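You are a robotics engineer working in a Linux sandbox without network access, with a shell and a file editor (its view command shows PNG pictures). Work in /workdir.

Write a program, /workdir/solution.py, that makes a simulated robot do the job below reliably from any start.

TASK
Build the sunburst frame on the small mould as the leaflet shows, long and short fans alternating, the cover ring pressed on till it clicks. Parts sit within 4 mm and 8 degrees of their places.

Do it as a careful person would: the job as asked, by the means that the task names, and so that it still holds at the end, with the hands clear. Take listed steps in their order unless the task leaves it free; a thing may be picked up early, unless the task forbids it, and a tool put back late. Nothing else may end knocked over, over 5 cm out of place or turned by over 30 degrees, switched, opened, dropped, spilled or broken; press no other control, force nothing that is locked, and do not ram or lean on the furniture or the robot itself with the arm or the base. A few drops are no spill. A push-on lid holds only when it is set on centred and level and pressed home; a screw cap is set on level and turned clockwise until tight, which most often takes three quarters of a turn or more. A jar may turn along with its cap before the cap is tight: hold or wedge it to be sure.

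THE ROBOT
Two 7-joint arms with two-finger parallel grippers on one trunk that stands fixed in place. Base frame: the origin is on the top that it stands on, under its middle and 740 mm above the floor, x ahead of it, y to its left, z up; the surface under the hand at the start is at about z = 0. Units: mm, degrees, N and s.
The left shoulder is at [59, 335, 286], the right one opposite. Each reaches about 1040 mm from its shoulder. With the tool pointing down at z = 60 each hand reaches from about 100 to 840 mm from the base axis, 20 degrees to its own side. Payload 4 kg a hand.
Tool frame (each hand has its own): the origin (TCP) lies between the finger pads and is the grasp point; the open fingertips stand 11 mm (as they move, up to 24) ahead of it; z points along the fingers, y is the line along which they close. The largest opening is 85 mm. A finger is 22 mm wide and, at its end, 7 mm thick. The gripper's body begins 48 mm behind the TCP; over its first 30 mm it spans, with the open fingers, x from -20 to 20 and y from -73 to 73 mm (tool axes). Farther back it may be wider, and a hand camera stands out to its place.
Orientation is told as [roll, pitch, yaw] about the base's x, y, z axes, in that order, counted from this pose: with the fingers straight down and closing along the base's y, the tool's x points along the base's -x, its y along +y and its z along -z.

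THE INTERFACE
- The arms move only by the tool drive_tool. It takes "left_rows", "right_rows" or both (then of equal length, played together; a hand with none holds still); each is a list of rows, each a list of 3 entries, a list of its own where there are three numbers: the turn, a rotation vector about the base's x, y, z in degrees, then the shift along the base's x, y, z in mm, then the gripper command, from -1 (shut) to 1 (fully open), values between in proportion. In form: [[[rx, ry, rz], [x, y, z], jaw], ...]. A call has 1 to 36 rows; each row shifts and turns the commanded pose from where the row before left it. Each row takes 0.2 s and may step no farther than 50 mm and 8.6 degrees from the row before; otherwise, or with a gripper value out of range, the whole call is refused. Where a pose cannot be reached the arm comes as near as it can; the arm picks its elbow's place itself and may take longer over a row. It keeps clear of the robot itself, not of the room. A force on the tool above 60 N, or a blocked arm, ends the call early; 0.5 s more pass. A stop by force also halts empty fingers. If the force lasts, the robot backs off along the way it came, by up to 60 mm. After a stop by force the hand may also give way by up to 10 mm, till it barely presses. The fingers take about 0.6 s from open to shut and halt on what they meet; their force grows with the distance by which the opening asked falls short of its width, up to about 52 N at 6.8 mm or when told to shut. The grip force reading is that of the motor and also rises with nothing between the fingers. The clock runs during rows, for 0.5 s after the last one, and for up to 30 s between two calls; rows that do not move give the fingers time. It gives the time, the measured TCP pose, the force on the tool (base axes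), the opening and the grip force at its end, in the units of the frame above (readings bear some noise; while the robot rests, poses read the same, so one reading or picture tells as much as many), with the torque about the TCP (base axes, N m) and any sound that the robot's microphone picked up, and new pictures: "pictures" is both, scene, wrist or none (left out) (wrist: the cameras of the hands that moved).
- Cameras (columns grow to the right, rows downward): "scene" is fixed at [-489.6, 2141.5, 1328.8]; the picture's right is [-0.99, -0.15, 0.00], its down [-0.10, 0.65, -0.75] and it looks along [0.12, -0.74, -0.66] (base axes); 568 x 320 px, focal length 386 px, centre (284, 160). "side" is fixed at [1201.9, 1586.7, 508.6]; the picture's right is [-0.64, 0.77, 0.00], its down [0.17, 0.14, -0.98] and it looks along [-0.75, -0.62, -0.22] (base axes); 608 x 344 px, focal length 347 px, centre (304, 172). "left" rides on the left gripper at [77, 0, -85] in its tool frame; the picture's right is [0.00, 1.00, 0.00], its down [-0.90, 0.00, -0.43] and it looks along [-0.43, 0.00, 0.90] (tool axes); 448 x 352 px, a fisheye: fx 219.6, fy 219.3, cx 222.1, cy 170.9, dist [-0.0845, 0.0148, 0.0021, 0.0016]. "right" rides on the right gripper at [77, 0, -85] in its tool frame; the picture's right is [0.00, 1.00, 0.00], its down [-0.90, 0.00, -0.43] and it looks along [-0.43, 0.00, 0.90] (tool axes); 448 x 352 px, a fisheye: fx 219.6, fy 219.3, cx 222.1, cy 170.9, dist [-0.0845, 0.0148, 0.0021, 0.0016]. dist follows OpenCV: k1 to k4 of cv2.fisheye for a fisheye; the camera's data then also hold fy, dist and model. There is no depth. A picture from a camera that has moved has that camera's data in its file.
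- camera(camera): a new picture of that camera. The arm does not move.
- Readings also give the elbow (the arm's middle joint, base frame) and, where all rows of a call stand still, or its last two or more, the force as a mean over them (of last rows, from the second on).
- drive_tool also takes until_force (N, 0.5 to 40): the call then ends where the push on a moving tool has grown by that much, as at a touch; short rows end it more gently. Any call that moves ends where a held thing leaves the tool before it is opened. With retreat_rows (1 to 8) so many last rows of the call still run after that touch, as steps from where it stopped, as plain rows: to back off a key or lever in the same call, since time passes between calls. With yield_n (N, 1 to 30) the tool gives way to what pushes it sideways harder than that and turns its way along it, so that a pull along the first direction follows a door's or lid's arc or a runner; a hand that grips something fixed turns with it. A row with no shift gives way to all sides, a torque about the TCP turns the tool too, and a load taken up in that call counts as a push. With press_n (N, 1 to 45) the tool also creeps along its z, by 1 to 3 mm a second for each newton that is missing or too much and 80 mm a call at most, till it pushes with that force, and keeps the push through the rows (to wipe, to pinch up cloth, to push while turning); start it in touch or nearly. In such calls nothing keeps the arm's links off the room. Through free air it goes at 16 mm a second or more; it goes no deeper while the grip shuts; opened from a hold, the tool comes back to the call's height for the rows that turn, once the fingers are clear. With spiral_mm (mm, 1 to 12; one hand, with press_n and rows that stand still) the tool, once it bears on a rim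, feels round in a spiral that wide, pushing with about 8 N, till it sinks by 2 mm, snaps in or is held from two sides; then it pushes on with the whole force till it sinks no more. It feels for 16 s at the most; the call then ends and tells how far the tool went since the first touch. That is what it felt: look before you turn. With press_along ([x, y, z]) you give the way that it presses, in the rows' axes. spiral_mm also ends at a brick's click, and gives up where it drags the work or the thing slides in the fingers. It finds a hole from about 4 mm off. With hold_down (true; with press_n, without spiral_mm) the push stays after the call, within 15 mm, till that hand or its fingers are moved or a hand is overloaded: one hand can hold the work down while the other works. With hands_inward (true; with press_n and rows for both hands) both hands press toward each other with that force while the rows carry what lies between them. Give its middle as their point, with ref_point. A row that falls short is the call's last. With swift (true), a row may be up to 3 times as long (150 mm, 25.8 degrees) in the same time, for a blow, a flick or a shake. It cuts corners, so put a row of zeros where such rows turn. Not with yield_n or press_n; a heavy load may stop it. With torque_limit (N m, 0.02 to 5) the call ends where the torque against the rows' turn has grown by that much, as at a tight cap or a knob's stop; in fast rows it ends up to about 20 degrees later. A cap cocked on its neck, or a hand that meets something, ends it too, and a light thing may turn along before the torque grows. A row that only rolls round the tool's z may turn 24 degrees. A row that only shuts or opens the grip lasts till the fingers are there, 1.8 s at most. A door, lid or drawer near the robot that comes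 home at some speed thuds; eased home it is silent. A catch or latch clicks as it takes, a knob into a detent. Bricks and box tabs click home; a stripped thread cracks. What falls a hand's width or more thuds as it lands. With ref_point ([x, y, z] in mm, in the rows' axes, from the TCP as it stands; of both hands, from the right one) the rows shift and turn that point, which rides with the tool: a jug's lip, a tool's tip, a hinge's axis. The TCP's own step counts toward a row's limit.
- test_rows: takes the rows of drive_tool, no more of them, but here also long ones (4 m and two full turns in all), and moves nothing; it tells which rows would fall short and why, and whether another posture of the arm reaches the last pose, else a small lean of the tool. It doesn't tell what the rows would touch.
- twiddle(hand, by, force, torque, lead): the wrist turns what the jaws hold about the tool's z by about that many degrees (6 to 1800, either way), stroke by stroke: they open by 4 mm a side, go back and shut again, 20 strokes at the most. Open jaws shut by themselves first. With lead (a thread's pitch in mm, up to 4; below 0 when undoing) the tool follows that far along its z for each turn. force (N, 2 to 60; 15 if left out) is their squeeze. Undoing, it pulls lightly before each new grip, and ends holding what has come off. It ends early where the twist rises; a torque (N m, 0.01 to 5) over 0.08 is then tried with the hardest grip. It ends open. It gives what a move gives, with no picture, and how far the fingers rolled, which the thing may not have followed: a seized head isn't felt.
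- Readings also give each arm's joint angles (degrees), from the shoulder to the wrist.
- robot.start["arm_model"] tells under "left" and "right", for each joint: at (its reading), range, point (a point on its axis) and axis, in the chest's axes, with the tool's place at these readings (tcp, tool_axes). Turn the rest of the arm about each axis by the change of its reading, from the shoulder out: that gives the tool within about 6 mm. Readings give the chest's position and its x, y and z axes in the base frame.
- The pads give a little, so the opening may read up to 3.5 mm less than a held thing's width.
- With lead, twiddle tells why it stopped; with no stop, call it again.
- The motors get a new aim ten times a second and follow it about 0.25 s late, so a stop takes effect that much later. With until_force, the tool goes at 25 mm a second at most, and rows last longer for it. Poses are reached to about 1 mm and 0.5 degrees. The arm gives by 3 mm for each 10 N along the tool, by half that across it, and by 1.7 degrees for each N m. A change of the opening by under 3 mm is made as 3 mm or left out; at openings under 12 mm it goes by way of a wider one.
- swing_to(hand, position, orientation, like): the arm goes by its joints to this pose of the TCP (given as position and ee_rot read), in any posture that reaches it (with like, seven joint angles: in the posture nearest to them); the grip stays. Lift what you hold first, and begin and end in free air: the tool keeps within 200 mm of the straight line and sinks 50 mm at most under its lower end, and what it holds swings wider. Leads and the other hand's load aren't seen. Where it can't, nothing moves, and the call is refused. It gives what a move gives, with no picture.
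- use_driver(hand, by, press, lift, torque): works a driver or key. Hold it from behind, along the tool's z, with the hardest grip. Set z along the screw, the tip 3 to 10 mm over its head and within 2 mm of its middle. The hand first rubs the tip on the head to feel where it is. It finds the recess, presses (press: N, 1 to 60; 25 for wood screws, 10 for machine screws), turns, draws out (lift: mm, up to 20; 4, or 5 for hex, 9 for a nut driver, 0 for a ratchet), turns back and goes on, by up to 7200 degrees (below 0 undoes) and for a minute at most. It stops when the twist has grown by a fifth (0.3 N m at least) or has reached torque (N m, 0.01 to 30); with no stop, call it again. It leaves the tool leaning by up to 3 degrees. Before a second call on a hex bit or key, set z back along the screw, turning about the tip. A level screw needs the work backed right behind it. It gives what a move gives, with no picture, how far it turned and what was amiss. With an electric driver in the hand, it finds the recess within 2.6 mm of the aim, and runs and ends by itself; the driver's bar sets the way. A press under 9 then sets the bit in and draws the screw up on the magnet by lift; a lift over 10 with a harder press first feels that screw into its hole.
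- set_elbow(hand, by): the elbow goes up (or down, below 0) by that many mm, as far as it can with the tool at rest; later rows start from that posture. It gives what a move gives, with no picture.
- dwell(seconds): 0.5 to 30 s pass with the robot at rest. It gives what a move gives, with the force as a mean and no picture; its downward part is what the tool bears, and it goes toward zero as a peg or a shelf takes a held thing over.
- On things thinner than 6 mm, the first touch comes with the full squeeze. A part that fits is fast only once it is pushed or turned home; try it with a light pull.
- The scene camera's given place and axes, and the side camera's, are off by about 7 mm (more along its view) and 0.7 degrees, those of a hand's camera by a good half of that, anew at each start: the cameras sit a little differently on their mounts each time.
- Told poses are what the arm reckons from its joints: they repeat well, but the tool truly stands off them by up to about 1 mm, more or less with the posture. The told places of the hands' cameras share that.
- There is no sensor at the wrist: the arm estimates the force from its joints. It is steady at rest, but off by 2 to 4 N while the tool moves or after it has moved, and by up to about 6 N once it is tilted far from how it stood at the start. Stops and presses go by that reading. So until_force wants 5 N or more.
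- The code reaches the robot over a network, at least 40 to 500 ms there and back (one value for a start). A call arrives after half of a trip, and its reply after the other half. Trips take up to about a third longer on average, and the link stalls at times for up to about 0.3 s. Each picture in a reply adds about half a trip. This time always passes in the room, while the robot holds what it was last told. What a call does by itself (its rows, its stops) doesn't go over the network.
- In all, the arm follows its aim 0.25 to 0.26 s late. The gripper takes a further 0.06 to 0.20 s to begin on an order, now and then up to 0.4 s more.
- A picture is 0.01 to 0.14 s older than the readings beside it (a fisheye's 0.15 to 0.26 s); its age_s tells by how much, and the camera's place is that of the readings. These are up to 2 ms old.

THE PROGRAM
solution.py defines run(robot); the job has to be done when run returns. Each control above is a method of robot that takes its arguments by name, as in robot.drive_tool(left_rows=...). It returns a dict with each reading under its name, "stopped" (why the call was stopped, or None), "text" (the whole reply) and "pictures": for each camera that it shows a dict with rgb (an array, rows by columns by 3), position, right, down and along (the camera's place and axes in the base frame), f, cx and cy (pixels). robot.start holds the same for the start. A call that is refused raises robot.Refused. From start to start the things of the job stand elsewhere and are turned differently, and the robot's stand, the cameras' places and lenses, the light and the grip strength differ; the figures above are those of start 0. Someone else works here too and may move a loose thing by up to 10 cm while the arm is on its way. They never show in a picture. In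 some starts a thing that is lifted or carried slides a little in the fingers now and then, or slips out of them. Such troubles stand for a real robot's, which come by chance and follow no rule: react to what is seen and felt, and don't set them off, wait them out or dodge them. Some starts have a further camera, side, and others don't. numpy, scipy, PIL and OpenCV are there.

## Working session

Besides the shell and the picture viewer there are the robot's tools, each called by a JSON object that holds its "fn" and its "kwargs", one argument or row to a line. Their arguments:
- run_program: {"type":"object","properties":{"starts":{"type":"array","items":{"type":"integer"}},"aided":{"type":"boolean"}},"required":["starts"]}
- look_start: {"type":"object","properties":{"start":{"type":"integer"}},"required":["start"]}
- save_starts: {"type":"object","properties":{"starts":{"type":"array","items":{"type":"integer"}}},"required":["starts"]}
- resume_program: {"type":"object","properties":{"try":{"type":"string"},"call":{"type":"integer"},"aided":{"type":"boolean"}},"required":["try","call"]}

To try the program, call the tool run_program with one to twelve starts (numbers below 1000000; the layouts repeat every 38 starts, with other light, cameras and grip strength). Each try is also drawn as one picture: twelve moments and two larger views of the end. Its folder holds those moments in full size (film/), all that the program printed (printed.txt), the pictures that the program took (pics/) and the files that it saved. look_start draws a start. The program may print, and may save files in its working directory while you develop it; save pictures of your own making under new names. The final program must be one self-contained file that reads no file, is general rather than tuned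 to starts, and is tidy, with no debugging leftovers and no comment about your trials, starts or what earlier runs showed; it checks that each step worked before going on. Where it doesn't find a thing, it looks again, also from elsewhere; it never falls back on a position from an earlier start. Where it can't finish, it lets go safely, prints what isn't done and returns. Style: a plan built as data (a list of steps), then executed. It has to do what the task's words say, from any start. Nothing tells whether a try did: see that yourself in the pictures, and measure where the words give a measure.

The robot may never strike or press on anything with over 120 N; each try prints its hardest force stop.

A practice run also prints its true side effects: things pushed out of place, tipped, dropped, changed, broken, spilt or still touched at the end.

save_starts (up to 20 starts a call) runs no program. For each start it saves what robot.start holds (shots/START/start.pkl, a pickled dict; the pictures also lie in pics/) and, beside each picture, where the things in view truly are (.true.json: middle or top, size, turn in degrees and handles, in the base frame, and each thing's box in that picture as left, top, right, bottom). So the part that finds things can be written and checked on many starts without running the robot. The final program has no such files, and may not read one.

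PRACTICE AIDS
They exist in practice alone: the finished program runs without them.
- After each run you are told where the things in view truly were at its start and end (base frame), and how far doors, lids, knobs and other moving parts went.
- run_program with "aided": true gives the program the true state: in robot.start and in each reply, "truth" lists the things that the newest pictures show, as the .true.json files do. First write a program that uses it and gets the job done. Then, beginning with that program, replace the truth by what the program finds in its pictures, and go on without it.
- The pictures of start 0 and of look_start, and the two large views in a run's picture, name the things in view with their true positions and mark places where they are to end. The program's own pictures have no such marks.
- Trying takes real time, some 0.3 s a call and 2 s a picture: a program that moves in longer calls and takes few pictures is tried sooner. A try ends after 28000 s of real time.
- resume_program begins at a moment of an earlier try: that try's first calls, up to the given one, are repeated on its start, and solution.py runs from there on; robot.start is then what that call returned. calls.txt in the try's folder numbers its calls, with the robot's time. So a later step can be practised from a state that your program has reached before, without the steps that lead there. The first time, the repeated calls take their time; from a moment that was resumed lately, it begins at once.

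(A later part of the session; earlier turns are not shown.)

```bash
cd /workdir && wc -l src/*.py && cat mk.sh && cat src/a_geometry.py src/b_outlines.py
```

```text
   83 src/a_geometry.py
   84 src/b_outlines.py
  213 src/c_vision.py
  154 src/d_arm.py
  611 src/e_builder.py
 1145 total
#!/bin/sh
cd /workdir; cat src/[a-z]_*.py > final.py
if [ "$1" = final ]; then cp final.py solution.py; else cat final.py $1 dev_tail.py > solution.py; fi
python3 -m py_compile solution.py && wc -l final.py
"""Builds the sunburst frame on the small mould, in the order of the leaflet.

Parts are found by fitting their known outlines to the pictures of the hand cameras. Each one is
looked at twice before it is taken, measured again in the fingers, set down by touch and checked
in its place. Lengths are in mm and angles in degrees; a pose is a 4 x 4 matrix in the base frame.
"""
from collections import Counter
from contextlib import suppress
from dataclasses import dataclass
from functools import lru_cache
from itertools import product

import cv2
import numpy as np
from scipy.ndimage import map_coordinates, maximum_filter
from scipy.optimize import least_squares
from scipy.spatial.transform import Rotation

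# ---------------------------------------------------------------- poses

X, Y, Z = np.eye(3)
DOWN = np.diag([-1.0, 1.0, -1.0, 1.0])
inv = np.linalg.inv
norm = np.linalg.norm


def pose(at=(0, 0, 0), turn=(0, 0, 0)):
    """The pose with this origin and this rotation vector."""
    result = np.eye(4)
    result[:3, :3] = Rotation.from_rotvec(np.radians(turn)).as_matrix()
    result[:3, 3] = at
    return result


def level(at, yaw=0.0):
    return pose(at, yaw * Z)


def carry(frame, points):
    return np.asarray(points, float) @ frame[:3, :3].T + frame[:3, 3]


def shifted(frame, by):
    return pose(by) @ frame


def at_height(frame, z):
    return shifted(frame, (z - frame[2, 3]) * Z)


def turn_of(frame):
    return Rotation.from_matrix(frame[:3, :3]).as_rotvec(degrees=True)


def bearing(vector):
    return np.degrees(np.arctan2(vector[1], vector[0]))


def yaw_of(frame):
    return bearing(frame[:3, 0])


def tilt_of(frame):
    return np.degrees(np.arccos(min(1.0, abs(frame[2, 2]))))


def heading(yaw):
    return np.array([np.cos(np.radians(yaw)), np.sin(np.radians(yaw)), 0.0])


def wrap(angle, period=360.0):
    return (angle + period / 2) % period - period / 2


def apart(a, b):
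    """The level distance between two poses."""
    return norm(a[:2, 3] - b[:2, 3])


def unit(vectors):
    return vectors / (norm(vectors, axis=-1, keepdims=True) + 1e-9)


# ---------------------------------------------------------------- outlines of the parts

# A tint is two ways of weighing red, green and blue. A part is higher than what lies around it in
# at least one of them: in brightness where it is lit, and in hue where it lies in a shadow.
CREAM = ((-0.5, 2.0, -0.5), (-2.5, 2.5, 0.0))
STRAW = ((0.0, 1.25, -0.25), (0.75, 1.5, -2.0))
RED = ((1.75, -0.75, -0.75), (2.2, -0.9, -1.3))
BROWN = ((1.75, -0.6, -1.15), (1.5, -1.5, 0.0))
WOOD = ((1.0, 0.25, -0.25), (2.0, -0.5, -0.5))
UNCLEAR = np.nan
STEM = 5.7      # the radius of a fan's stem


class Outline:
    """A part's edges in its own frame, in short pieces that run from `point` by `tangent` either way.
    An edge lies `radius` beside its point, as a rod's does. Where the `wall` beneath an edge faces
    the camera, the edge shows that much lower. The part looks the same when turned by its `period`.
    At its `core` points it is either `red` or pale."""

    def __init__(self, edges, middle=(0, 0, 0), period=0.0, core=(), red=False):
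        self.point, self.tangent, self.outward, self.tint, self.radius, self.wall, self.group = (
            np.array(column, float) for column in zip(*edges))
        self.middle, self.period = np.array(middle, float), period
        self.core, self.red = np.reshape(core, (-1, 3)), red

    def attitudes(self, tilts):
        """The ways in which the part may be turned, if it tilts by one of these angles."""
        for yaw in np.arange(0, self.period or 1, 3.0):
            yield level((0, 0, 0), yaw)
            for tilt in tilts:
                for axis in (yaw + 90, yaw - 90) if self.period == 360 else range(0, 360, 30):
                    yield pose(turn=tilt * heading(axis)) @ level((0, 0, 0), yaw)


def circle(r, z, facing, tint, radius=0.0, wall=0.0, group=0, count=64):
    return [(r * heading(a) + z * Z, 2 * heading(a + 90), facing * heading(a), tint, radius, wall, group)
            for a in np.arange(count) * 360 / count]


def rod(start, end, parts, sides, tint, radius, group):
    along = unit(end - start)
    return [(start + part * (end - start), 2.4 * along, side * np.cross(Z, along), tint, radius, 0.0, group)
            for part in parts for side in sides]


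def mould_outline(rim=120.7, rim_z=-6.0, boss=33.9, boss_z=3.8):
    return Outline(circle(rim, rim_z, 1, BROWN, 2.0, UNCLEAR, count=96)
                   + circle(boss, boss_z, 1, BROWN, 0.7, UNCLEAR, 1))


def hoop_outline(r=110.0, z=6.0, tube=4.6):
    return Outline(circle(r, z, 1, STRAW, tube) + circle(r, z, -1, STRAW, tube, group=1))


def ring_outline(outer=41.7, inner=37.8, collar_z=16.2, slot=15.3, teeth=63.3, teeth_z=17.5):
    edges = circle(outer, collar_z, 1, CREAM, 1.8, UNCLEAR) + circle(inner, collar_z, -1, CREAM, 1.8, UNCLEAR)
    for angle in np.arange(16) * 22.5:
        out, across, tooth = heading(angle), heading(angle + 90), heading(angle + 11.25)
        edges += [(r * out + side * slot / 2 * across + teeth_z * Z, 2 * out, -side * across, WOOD, 0.0, 0.0, 1)
                  for r in (52, 58) for side in (-1, 1)]
        edges.append((teeth * tooth + teeth_z * Z, 2 * np.cross(Z, tooth), tooth, WOOD, 0.0, 0.0, 1))
    return Outline(edges, period=22.5)


def cover_outline(outer=63.5, inner=33.0, z=17.2, wall=8.5):
    return Outline(circle(outer, z, 1, CREAM, 2.0, wall) + circle(inner, z, -1, CREAM, 2.0, UNCLEAR, 1))


def fan_outline(length, spread, stem_tint, tint, held=False, hidden=0, ray=1.9, root=4.5):
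    """A fan with its butt at the origin and its rays along x, but for a `hidden` length of its stem."""
    edges = rod(0 * X, 54 * X, np.linspace(0.1, 0.9, 9), (-1, 1), stem_tint, STEM, 0)
    for y in (-3, -1.5, 0, 1.5, 3):
        rim = np.sqrt(STEM ** 2 - y ** 2)
        edges.append(((0, y, rim), 1.2 * Y, -X, stem_tint, 0.0, 2 * rim if held else UNCLEAR, 0))
    for place in (-1, -1 / 3, 1 / 3, 1):
        start, end = 54 * X + place * root * Y, length * X + place * spread * Y
        edges += rod(start, end, (0.55, 0.67, 0.79, 0.91), (-1, 1), tint, ray, 1)
        if abs(place) == 1:
            edges += rod(start, end, (0.2, 0.37), (place,), tint, ray, 1)
        edges += [(end, 0.8 * Y, X, tint, 0.8, 0.0, 1)] * 2
    core = [(x, 0, STEM / 2) for x in range(max(10, hidden), 50, 4)]
    return Outline([edge for edge in edges if edge[0][0] >= hidden], (length / 2, 0, 0), 360.0, core, tint is RED)
```

```bash
cd /workdir && cat src/c_vision.py src/d_arm.py
```

```text
# ---------------------------------------------------------------- seeing

EDGE_STEP = 0.07        # the least relative step in colour that counts as an edge
DARK = 8.0              # steps count for less where the picture is about this dark
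FIELD = 1.02            # the usable half angle of a hand camera, in radians


def fingertip(opening):
    """How far the fingertips stand ahead of the TCP."""
    return np.interp(opening, [0, 25, 45, 65, 85], [23.3, 23.0, 20.9, 17.0, 10.1])


class View:
    """A hand camera's picture, with the hand's state and the camera's mounting error."""

    def __init__(self, picture, tool, opening, mount):
        axes = np.stack([picture[key] for key in ("right", "down", "along")], axis=1)
        self.told = pose(picture["position"])
        self.told[:3, :3] = Rotation.from_matrix(axes).as_matrix()
        self.camera = self.told @ mount
        self.tool, self.opening = tool, opening
        self.focal = np.array([picture["f"], picture.get("fy", picture["f"])])
        self.centre = np.array([picture["cx"], picture["cy"]])
        self.lens = np.r_[1.0, picture["dist"]][::-1]
        self.colours = cv2.GaussianBlur(np.asarray(picture["rgb"], np.float32) + 2, (0, 0), 0.7)

    def project(self, points, camera=None):
        local = carry(inv(self.camera if camera is None else camera), points)
        across = norm(local[..., :2], axis=-1) + 1e-9
        angle = np.minimum(np.arctan2(across, local[..., 2]), 1.4)
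        scale = angle * np.polyval(self.lens, angle ** 2) / across
        return self.centre + self.focal * local[..., :2] * scale[..., None]

    def shows(self, points):
        """Which points lie inside the picture and are not behind the gripper."""
        pixels = self.project(points)
        size = np.array(self.colours.shape[1::-1])
        seen = ((pixels > 4) & (pixels < size - 5)).all(-1)
        seen &= unit(points - self.camera[:3, 3]) @ self.camera[:3, 2] > np.cos(FIELD)
        local = carry(inv(self.tool), points)
        eye = (inv(self.tool) @ self.camera)[:3, 3]
        for x in (14, 0, -12):
            part = (eye[0] - x) / np.maximum(eye[0] - local[..., 0], 1e-6)
            out = abs(eye[1] + part * (local[..., 1] - eye[1])) - self.opening / 2
            back = fingertip(self.opening) - eye[2] - part * (local[..., 2] - eye[2])
            pad = (back > -2) & (out > -1) & (out < 10)
            links = (back > 26) & (out > -1 - self.opening / 6) & (out < 12 + 2 * (back - 26))
            seen &= ~((part < 1) & (pad | links | (back > 76)))
        return seen

    def silhouette(self, outline, frame):
        """Where the outline's edges lie on the part as seen from here, and which ones show."""
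        sight = unit(outline.point - carry(inv(frame), self.camera[:3, 3]))
        side = unit(np.cross(outline.tangent, sight))
        side *= np.sign((side * outline.outward).sum(1))[:, None]
        wall = np.where((sight * outline.outward).sum(1) < -0.03, outline.wall, 0.0)
        points = outline.point + side * outline.radius[:, None] - np.outer(np.nan_to_num(wall), Z)
        return points, side, ~np.isnan(wall) & self.shows(carry(frame, points))

    def edges(self, outline, frame, reach):
        """Looks up to `reach` pixels across each edge of the outline for that edge."""
        points, side, seen = self.silhouette(outline, frame)
        index, points, side = np.flatnonzero(seen), points[seen], side[seen]
        pixels = self.project(carry(frame, points))
        along = self.project(carry(frame, points + outline.tangent[seen])) - pixels
        normal = unit(along)[:, ::-1] * [-1, 1]
        scale = ((self.project(carry(frame, points + side)) - pixels) * normal).sum(1)
        normal *= np.sign(scale)[:, None]
        offsets = np.arange(-reach - 2, reach + 2.1, 0.5)
        grid = (pixels[:, None, None] + offsets[:, None, None] * normal[:, None, None]
                + np.linspace(-1, 1, 5)[:, None] * along[:, None, None])
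        values = np.stack([map_coordinates(self.colours[..., i], [grid[..., 1], grid[..., 0]], order=1,
                                           mode="nearest").mean(2) for i in range(3)], 1)
        usual = values.mean(2, keepdims=True)
        profile = outline.tint[seen] @ (values / usual) / (1 + DARK / usual.mean(1, keepdims=True))
        step = sum(np.roll(profile, i, 2) - np.roll(profile, -i, 2) for i in (1, 2, 3))[..., 3:-3] / 3
        before, here, after, offsets = step[..., :-2], step[..., 1:-1], step[..., 2:], offsets[4:-4]
        peaks = np.where((here >= before) & (here > after) & (here > EDGE_STEP), here, 0.0)
        exact = offsets + np.clip(0.25 * (before - after) / np.minimum(before - 2 * here + after, -1e-6), -0.25, 0.25)
        weights = np.sqrt(np.minimum(peaks, 0.3)) * np.exp(-(offsets / reach) ** 2)
        best = (np.arange(len(index)),
                *np.divmod(np.argmax(weights.reshape(-1, 2 * len(offsets)), 1), len(offsets)))
        miss, found = exact[best], peaks[best] > 0
        close = found & (abs(miss) < np.maximum(1.2, abs(scale)))
        return Edges(self, points[found], (pixels + miss[:, None] * normal)[found], normal[found], index, index[close])


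@dataclass
class Edges:
    """Points of a part, matched with the edges found for them in one view."""
    view: View
    points: np.ndarray
    pixels: np.ndarray
    normal: np.ndarray
    expected: np.ndarray    # the pieces of the outline that should show
    borne_out: np.ndarray   # those that do, at their places

    def errors(self, frame, camera=None):
        return ((self.view.project(carry(frame, self.points), camera) - self.pixels) * self.normal).sum(1)


def support(outline, frame, view):
    """How well the view bears out the outline's edges and its colour, from 0 to 1."""
    edges = view.edges(outline, frame, 2.0)
    if len(edges.expected) < 0.2 * len(outline.point):
        return 0.0
    expected, hits = outline.group[edges.expected], outline.group[edges.borne_out]
    shares = [((hits == group).sum() + 1) / ((expected == group).sum() + 2) for group in set(expected)]
    result = np.prod(shares) ** (1 / len(shares))
    core = carry(frame, outline.core)
    columns, rows = np.rint(view.project(core[view.shows(core)])).astype(int).T
    if len(rows):
        redness = np.median(view.colours[rows, columns, 0] / view.colours[rows, columns, 1])
        result *= np.clip((redness - 1.13 if outline.red else 1.5 - redness) / 0.2, 0, 1)
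    return result


def shows_winding(frame, view):
    """Whether the view shows the ribs of a fan's wound stem, next to the butt."""
    points = [[(x, y, STEM - 0.3) for y in (-2, 0, 2)] for x in np.arange(2, 20, 0.65)]
    columns, rows = view.project(carry(frame, points)).T
    light = np.log(map_coordinates(view.colours.sum(2), [rows, columns], order=1).mean(0))
    return np.median(abs(light[2:-2] - (light[:-4] + light[4:]) / 2)) > 0.045


def nudged(frame, change, pivot=(0, 0, 0)):
    """The pose, shifted and turned about a point of its own by six small numbers."""
    return frame @ pose(np.add(change[:3], pivot), change[3:]) @ pose(np.negative(pivot))


def fit(outline, frame, views, slack, reaches):
    """Fits a part's pose to the views; `slack` is how far it may shift and turn on each own axis."""
    slack = np.asarray(slack, float)
    change = np.zeros(6)
    for reach in reaches:
        matches = [view.edges(outline, nudged(frame, change * slack, outline.middle), reach) for view in views]

        def errors(trial):
            moved = nudged(frame, trial * slack, outline.middle)
            return np.concatenate([match.errors(moved) for match in matches])

        for _ in range(3):
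            error = errors(change)
            slope = np.stack([errors(change + 1e-3 * axis) - error for axis in np.eye(6)], 1) / 1e-3
            weighted = slope.T / (1 + (3 * error / reach) ** 2)
            change -= np.linalg.solve(weighted @ slope + np.eye(6), weighted @ error + change)
    return nudged(frame, change * slack, outline.middle)


def slopes(view, tint, points):
    """How clearly, and toward which side, the tint rises at each point of a level grid."""
    flat = cv2.remap(view.colours, view.project(points).astype(np.float32), None, cv2.INTER_LINEAR)
    flat = cv2.GaussianBlur(flat, (0, 0), 0.8)
    rises = np.stack(np.gradient(flat, axis=(0, 1)), -2) / (cv2.blur(flat, (7, 7)) + 2)[:, :, None]
    tinted = [rises @ weights for weights in np.reshape(tint, (2, 3))]
    return sum(rise / (0.04 + norm(rise, axis=-1, keepdims=True)) for rise in tinted) * view.shows(points)[..., None]


def spot(outline, views, around, half, heights, tilts, most):
    """The poses within `half` of a place at which the views together look most like the outline."""
    cell = np.clip((views[0].camera[2, 3] - np.mean(heights)) / 170, 1.2, 2.0)
    offsets = outline.point + outline.outward * outline.radius[:, None] - outline.middle
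    tints = [tuple(tint.flat) for tint in outline.tint]
    rim, size = int(norm(offsets, axis=1).max() / cell) + 2, 2 * int(half / cell)
    xs, ys = (around[i] + cell * (np.arange(size + 2 * rim) - rim - size / 2) for i in (0, 1))

    @lru_cache(maxsize=None)
    def layer(tint, z):
        """For 16 directions, how clearly each cell at this height shows an edge that faces that way."""
        grid = np.stack(np.broadcast_arrays(xs[:, None], ys[None, :], z), -1)
        slope = np.mean([slopes(view, tint, grid) for view in views], 0)
        return [(-50 * slope @ heading(22.5 * k)[:2]).astype(np.int16) for k in range(16)]

    frames = [at_height(attitude, z) for attitude in outline.attitudes(tilts) for z in heights]
    best, which = np.zeros((size, size), np.int16), np.zeros((size, size), int)
    for number, frame in enumerate(frames):
        points = carry(frame, offsets)
        if points[:, 2].min() < 0 or points[:, 2].max() > 120:
            continue
        cells = (np.rint(points[:, :2] / cell).astype(int) + rim).tolist()
        ways = (np.rint(bearing(frame[:3, :3] @ outline.outward.T) / 22.5).astype(int) % 16).tolist()
        score = np.zeros_like(best)
        for tint, z, way, (i, j) in zip(tints, (points[:, 2] // 5 * 5 + 2.5).tolist(), ways, cells):
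            score += layer(tint, z)[way][i:i + size, j:j + size]
        which[score > best] = number
        best = np.maximum(best, score)
    peaks = np.argwhere((best == maximum_filter(best, int(24 / cell))) & (best > 14 * len(offsets)))
    return [shifted(frames[which[i, j]], (xs[i + rim], ys[j + rim], 0)) @ pose(-outline.middle)
            for i, j in sorted(peaks, key=lambda peak: -best[tuple(peak)])[:most]]


def calibrate(outline, frame, views):
    """Finds a camera's mounting error, and the place of a level thing of known height, together."""
    slack = np.array([4, 4, 4, 0.5, 0.5, 0.5])
    change = np.zeros(8)

    def unpack(trial):
        return pose(trial[:3], trial[3:6]), shifted(frame, (trial[6], trial[7], 0))

    for reach in (10, 6, 3, 2, 1.5):
        matches = [view.edges(outline, unpack(change)[1], reach) for view in views]

        def errors(trial):
            mount, moved = unpack(trial)
            return np.concatenate([match.errors(moved, match.view.told @ mount) for match in matches]
                                  + [trial[:6] / slack])

        change = least_squares(errors, change, loss="cauchy", f_scale=reach / 3, max_nfev=15).x
        for view in views:
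            view.camera = view.told @ unpack(change)[0]
    return unpack(change)


# ---------------------------------------------------------------- the arms

WRIST = 309.5               # from the TCP back to the centre of the wrist
REACH = (265.0, 708.0)      # the least and the most between shoulder and wrist
UPPER_ARM = 421.0
FOLD = 350.0                # a wrist nearer than this to the top of the upright upper arm flips the shoulder
KEEP_OFF = 230.0            # the least between the TCP and the axis of the other arm's foot
LOW, HIGH = 130.0, 310.0    # heights of the TCP that clear the work, and all else on the table
AT_EASE = [-30, 15, 0, 95, 0, 74, 30]   # joint angles with room to move every way


class Setback(Exception):
    """Something went otherwise than planned, and the step has to be tried again."""


class Unfinished(Exception):
    """A step cannot be done."""


def hand(at, yaw, lean=0.0):
    """A tool pose with the fingers down and the camera behind them, looking along `yaw`."""
    return level(at, yaw) @ pose(turn=lean * Y) @ DOWN


def facing(tool):
    return yaw_of(tool @ DOWN)


class Arm:
    """One arm with its gripper and its camera."""

    def __init__(self, robot, side):
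        self.robot, self.side = robot, side
        self.shoulder, self.neighbour = (
            np.add(robot.start["chest position"], robot.start["arm_model"][name]["point"][1])
            for name in (side, "right" if side == "left" else "left"))
        self.mount, self.calibrated, self.sounds = np.eye(4), False, []
        self.read(robot.start)
        self.aim, self.jaws, self.parked = self.tool, 85.0, False

    def read(self, reply):
        turn = Rotation.from_euler("xyz", reply[self.side + "_ee_rot"], degrees=True)
        self.tool = pose(reply[self.side + "_position"], turn.as_rotvec(degrees=True)) @ DOWN
        self.opening = reply[self.side + "_opening"]
        last_joint = reply[self.side + "_joint angles"][6]
        roughly = 180 + (last_joint if self.side == "right" else -last_joint)
        self.wound = roughly + wrap(self.winding(self.tool) - roughly)

    def outward(self, tool):
        return bearing(tool[:3, 3] - self.shoulder)

    def winding(self, tool):
        """How far the wrist is wound at a pose; it cannot turn on past 0 or 360."""
        return (facing(tool) - self.outward(tool)) % 360

    def nearest(self, tool):
        """The pose, shifted level by as little as it takes to bring it within reach."""
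        away = (tool[:3, 3] - self.neighbour)[:2]
        tool = shifted(tool, max(0.0, KEEP_OFF - norm(away)) * heading(bearing(away)))
        wrist = carry(tool, -WRIST * Z) - self.shoulder
        least, most = np.square(REACH) - wrist[2] ** 2
        limits = np.sqrt([max(least, FOLD ** 2 - (wrist[2] - UPPER_ARM) ** 2, 0), most])
        out = norm(wrist[:2])
        return shifted(tool, (np.clip(out, *limits) - out) * heading(bearing(wrist)))

    def reaches(self, tool):
        return apart(tool, self.nearest(tool)) < 0.01

    def rows(self, goals, step):
        rows, start, wound = [], self.aim, self.wound
        for goal in goals:
            turn = wrap(facing(goal) - facing(start))
            wound += turn - wrap(self.outward(goal) - self.outward(start))
            if abs(wound - 180) > (180 if abs(turn) > 20 else 195):
                turn, wound = turn + wound % 360 - wound, wound % 360
            shift = goal[:3, 3] - start[:3, 3]
            tilt = turn_of(inv(start) @ pose(turn=-turn * Z) @ goal)
            count = int(max(norm(shift) / step, (abs(turn) + norm(tilt)) / 8.4)) + 1
            way = [pose(turn=part * turn * Z) @ start @ pose(turn=part * tilt)
                   for part in np.linspace(0, 1, count + 1)]
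            rows += [self.row(turn_of(b @ inv(a)), shift / count) for a, b in zip(way, way[1:])]
            start = goal
        return rows

    def row(self, turn=(0, 0, 0), shift=(0, 0, 0)):
        return [list(map(float, turn)), list(map(float, shift)), float(self.jaws / 42.5 - 1)]

    def play(self, rows, **options):
        """Sends the rows. Returns why they were stopped, if they were."""
        self.parked = False
        for first in range(0, len(rows), 36):
            reply = self.robot.drive_tool(**{self.side + "_rows": rows[first:first + 36]},
                                          pictures="none", **options)
            self.read(reply)
            self.sounds += [reply["heard"]] if "heard" in reply else []
            if reply["stopped"]:
                self.aim = self.tool
                return reply["stopped"]
        return None

    def is_at(self, goal):
        error = inv(goal) @ self.tool
        return norm(error[:3, 3]) < 4 and norm(turn_of(error)) < 2.5

    def move(self, *goals, step=40.0):
        """Goes through the poses in free air, and tells whether the last one was reached."""
        stopped = self.play(self.rows(goals, step) + [self.row()])
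        if stopped:
            raise Setback(stopped)
        arrived, error = self.is_at(goals[-1]), inv(goals[-1]) @ self.tool
        self.aim = goals[-1] @ pose(0.35 * error[:3, 3], 0.35 * turn_of(error)) if arrived else self.tool
        return arrived

    def travel(self, goal, height=LOW, step=40.0):
        """Goes up, across at no less than `height`, and down."""
        top = max(height, self.aim[2, 3], goal[2, 3])
        return self.move(*(self.nearest(at_height(end, top)) for end in (self.aim, goal)), goal, step=step)

    def feel(self, goal, step, force):
        """Goes slowly toward the pose, till something is met."""
        if not self.play(self.rows([goal], step), until_force=force):
            self.aim = goal if self.is_at(goal) else self.tool

    def grip(self, opening):
        self.jaws = opening
        self.play([self.row()] * 2)

    def look(self):
        picture = self.robot.camera(camera=self.side)["pictures"][self.side]
        return View(picture, self.tool, self.opening, self.mount)

    def look_at(self, aimed, distance, ahead, aside=0.0):
        """A view from that far back along a tool pose which has its TCP on the thing to be seen."""
        goal = self.nearest(aimed @ pose((-ahead, aside, -distance)))
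        if not self.travel(goal):
            self.park()
            self.travel(goal)
        return self.look()

    def park(self):
        """Takes the hand up and out of the way, and the arm into an easy posture."""
        if self.parked:
            return
        goal = hand((self.shoulder[0] + 330, self.shoulder[1] + np.sign(self.shoulder[1]) * 220, HIGH + 50), 180)
        self.move(self.nearest(at_height(self.aim, goal[2, 3])))
        try:
            self.read(self.robot.swing_to(hand=self.side, position=goal[:3, 3].tolist(), orientation=[0, 0, 180],
                                          like=AT_EASE))
            self.aim = self.tool
        except self.robot.Refused:
            self.move(goal)
        self.parked = self.is_at(goal)
```

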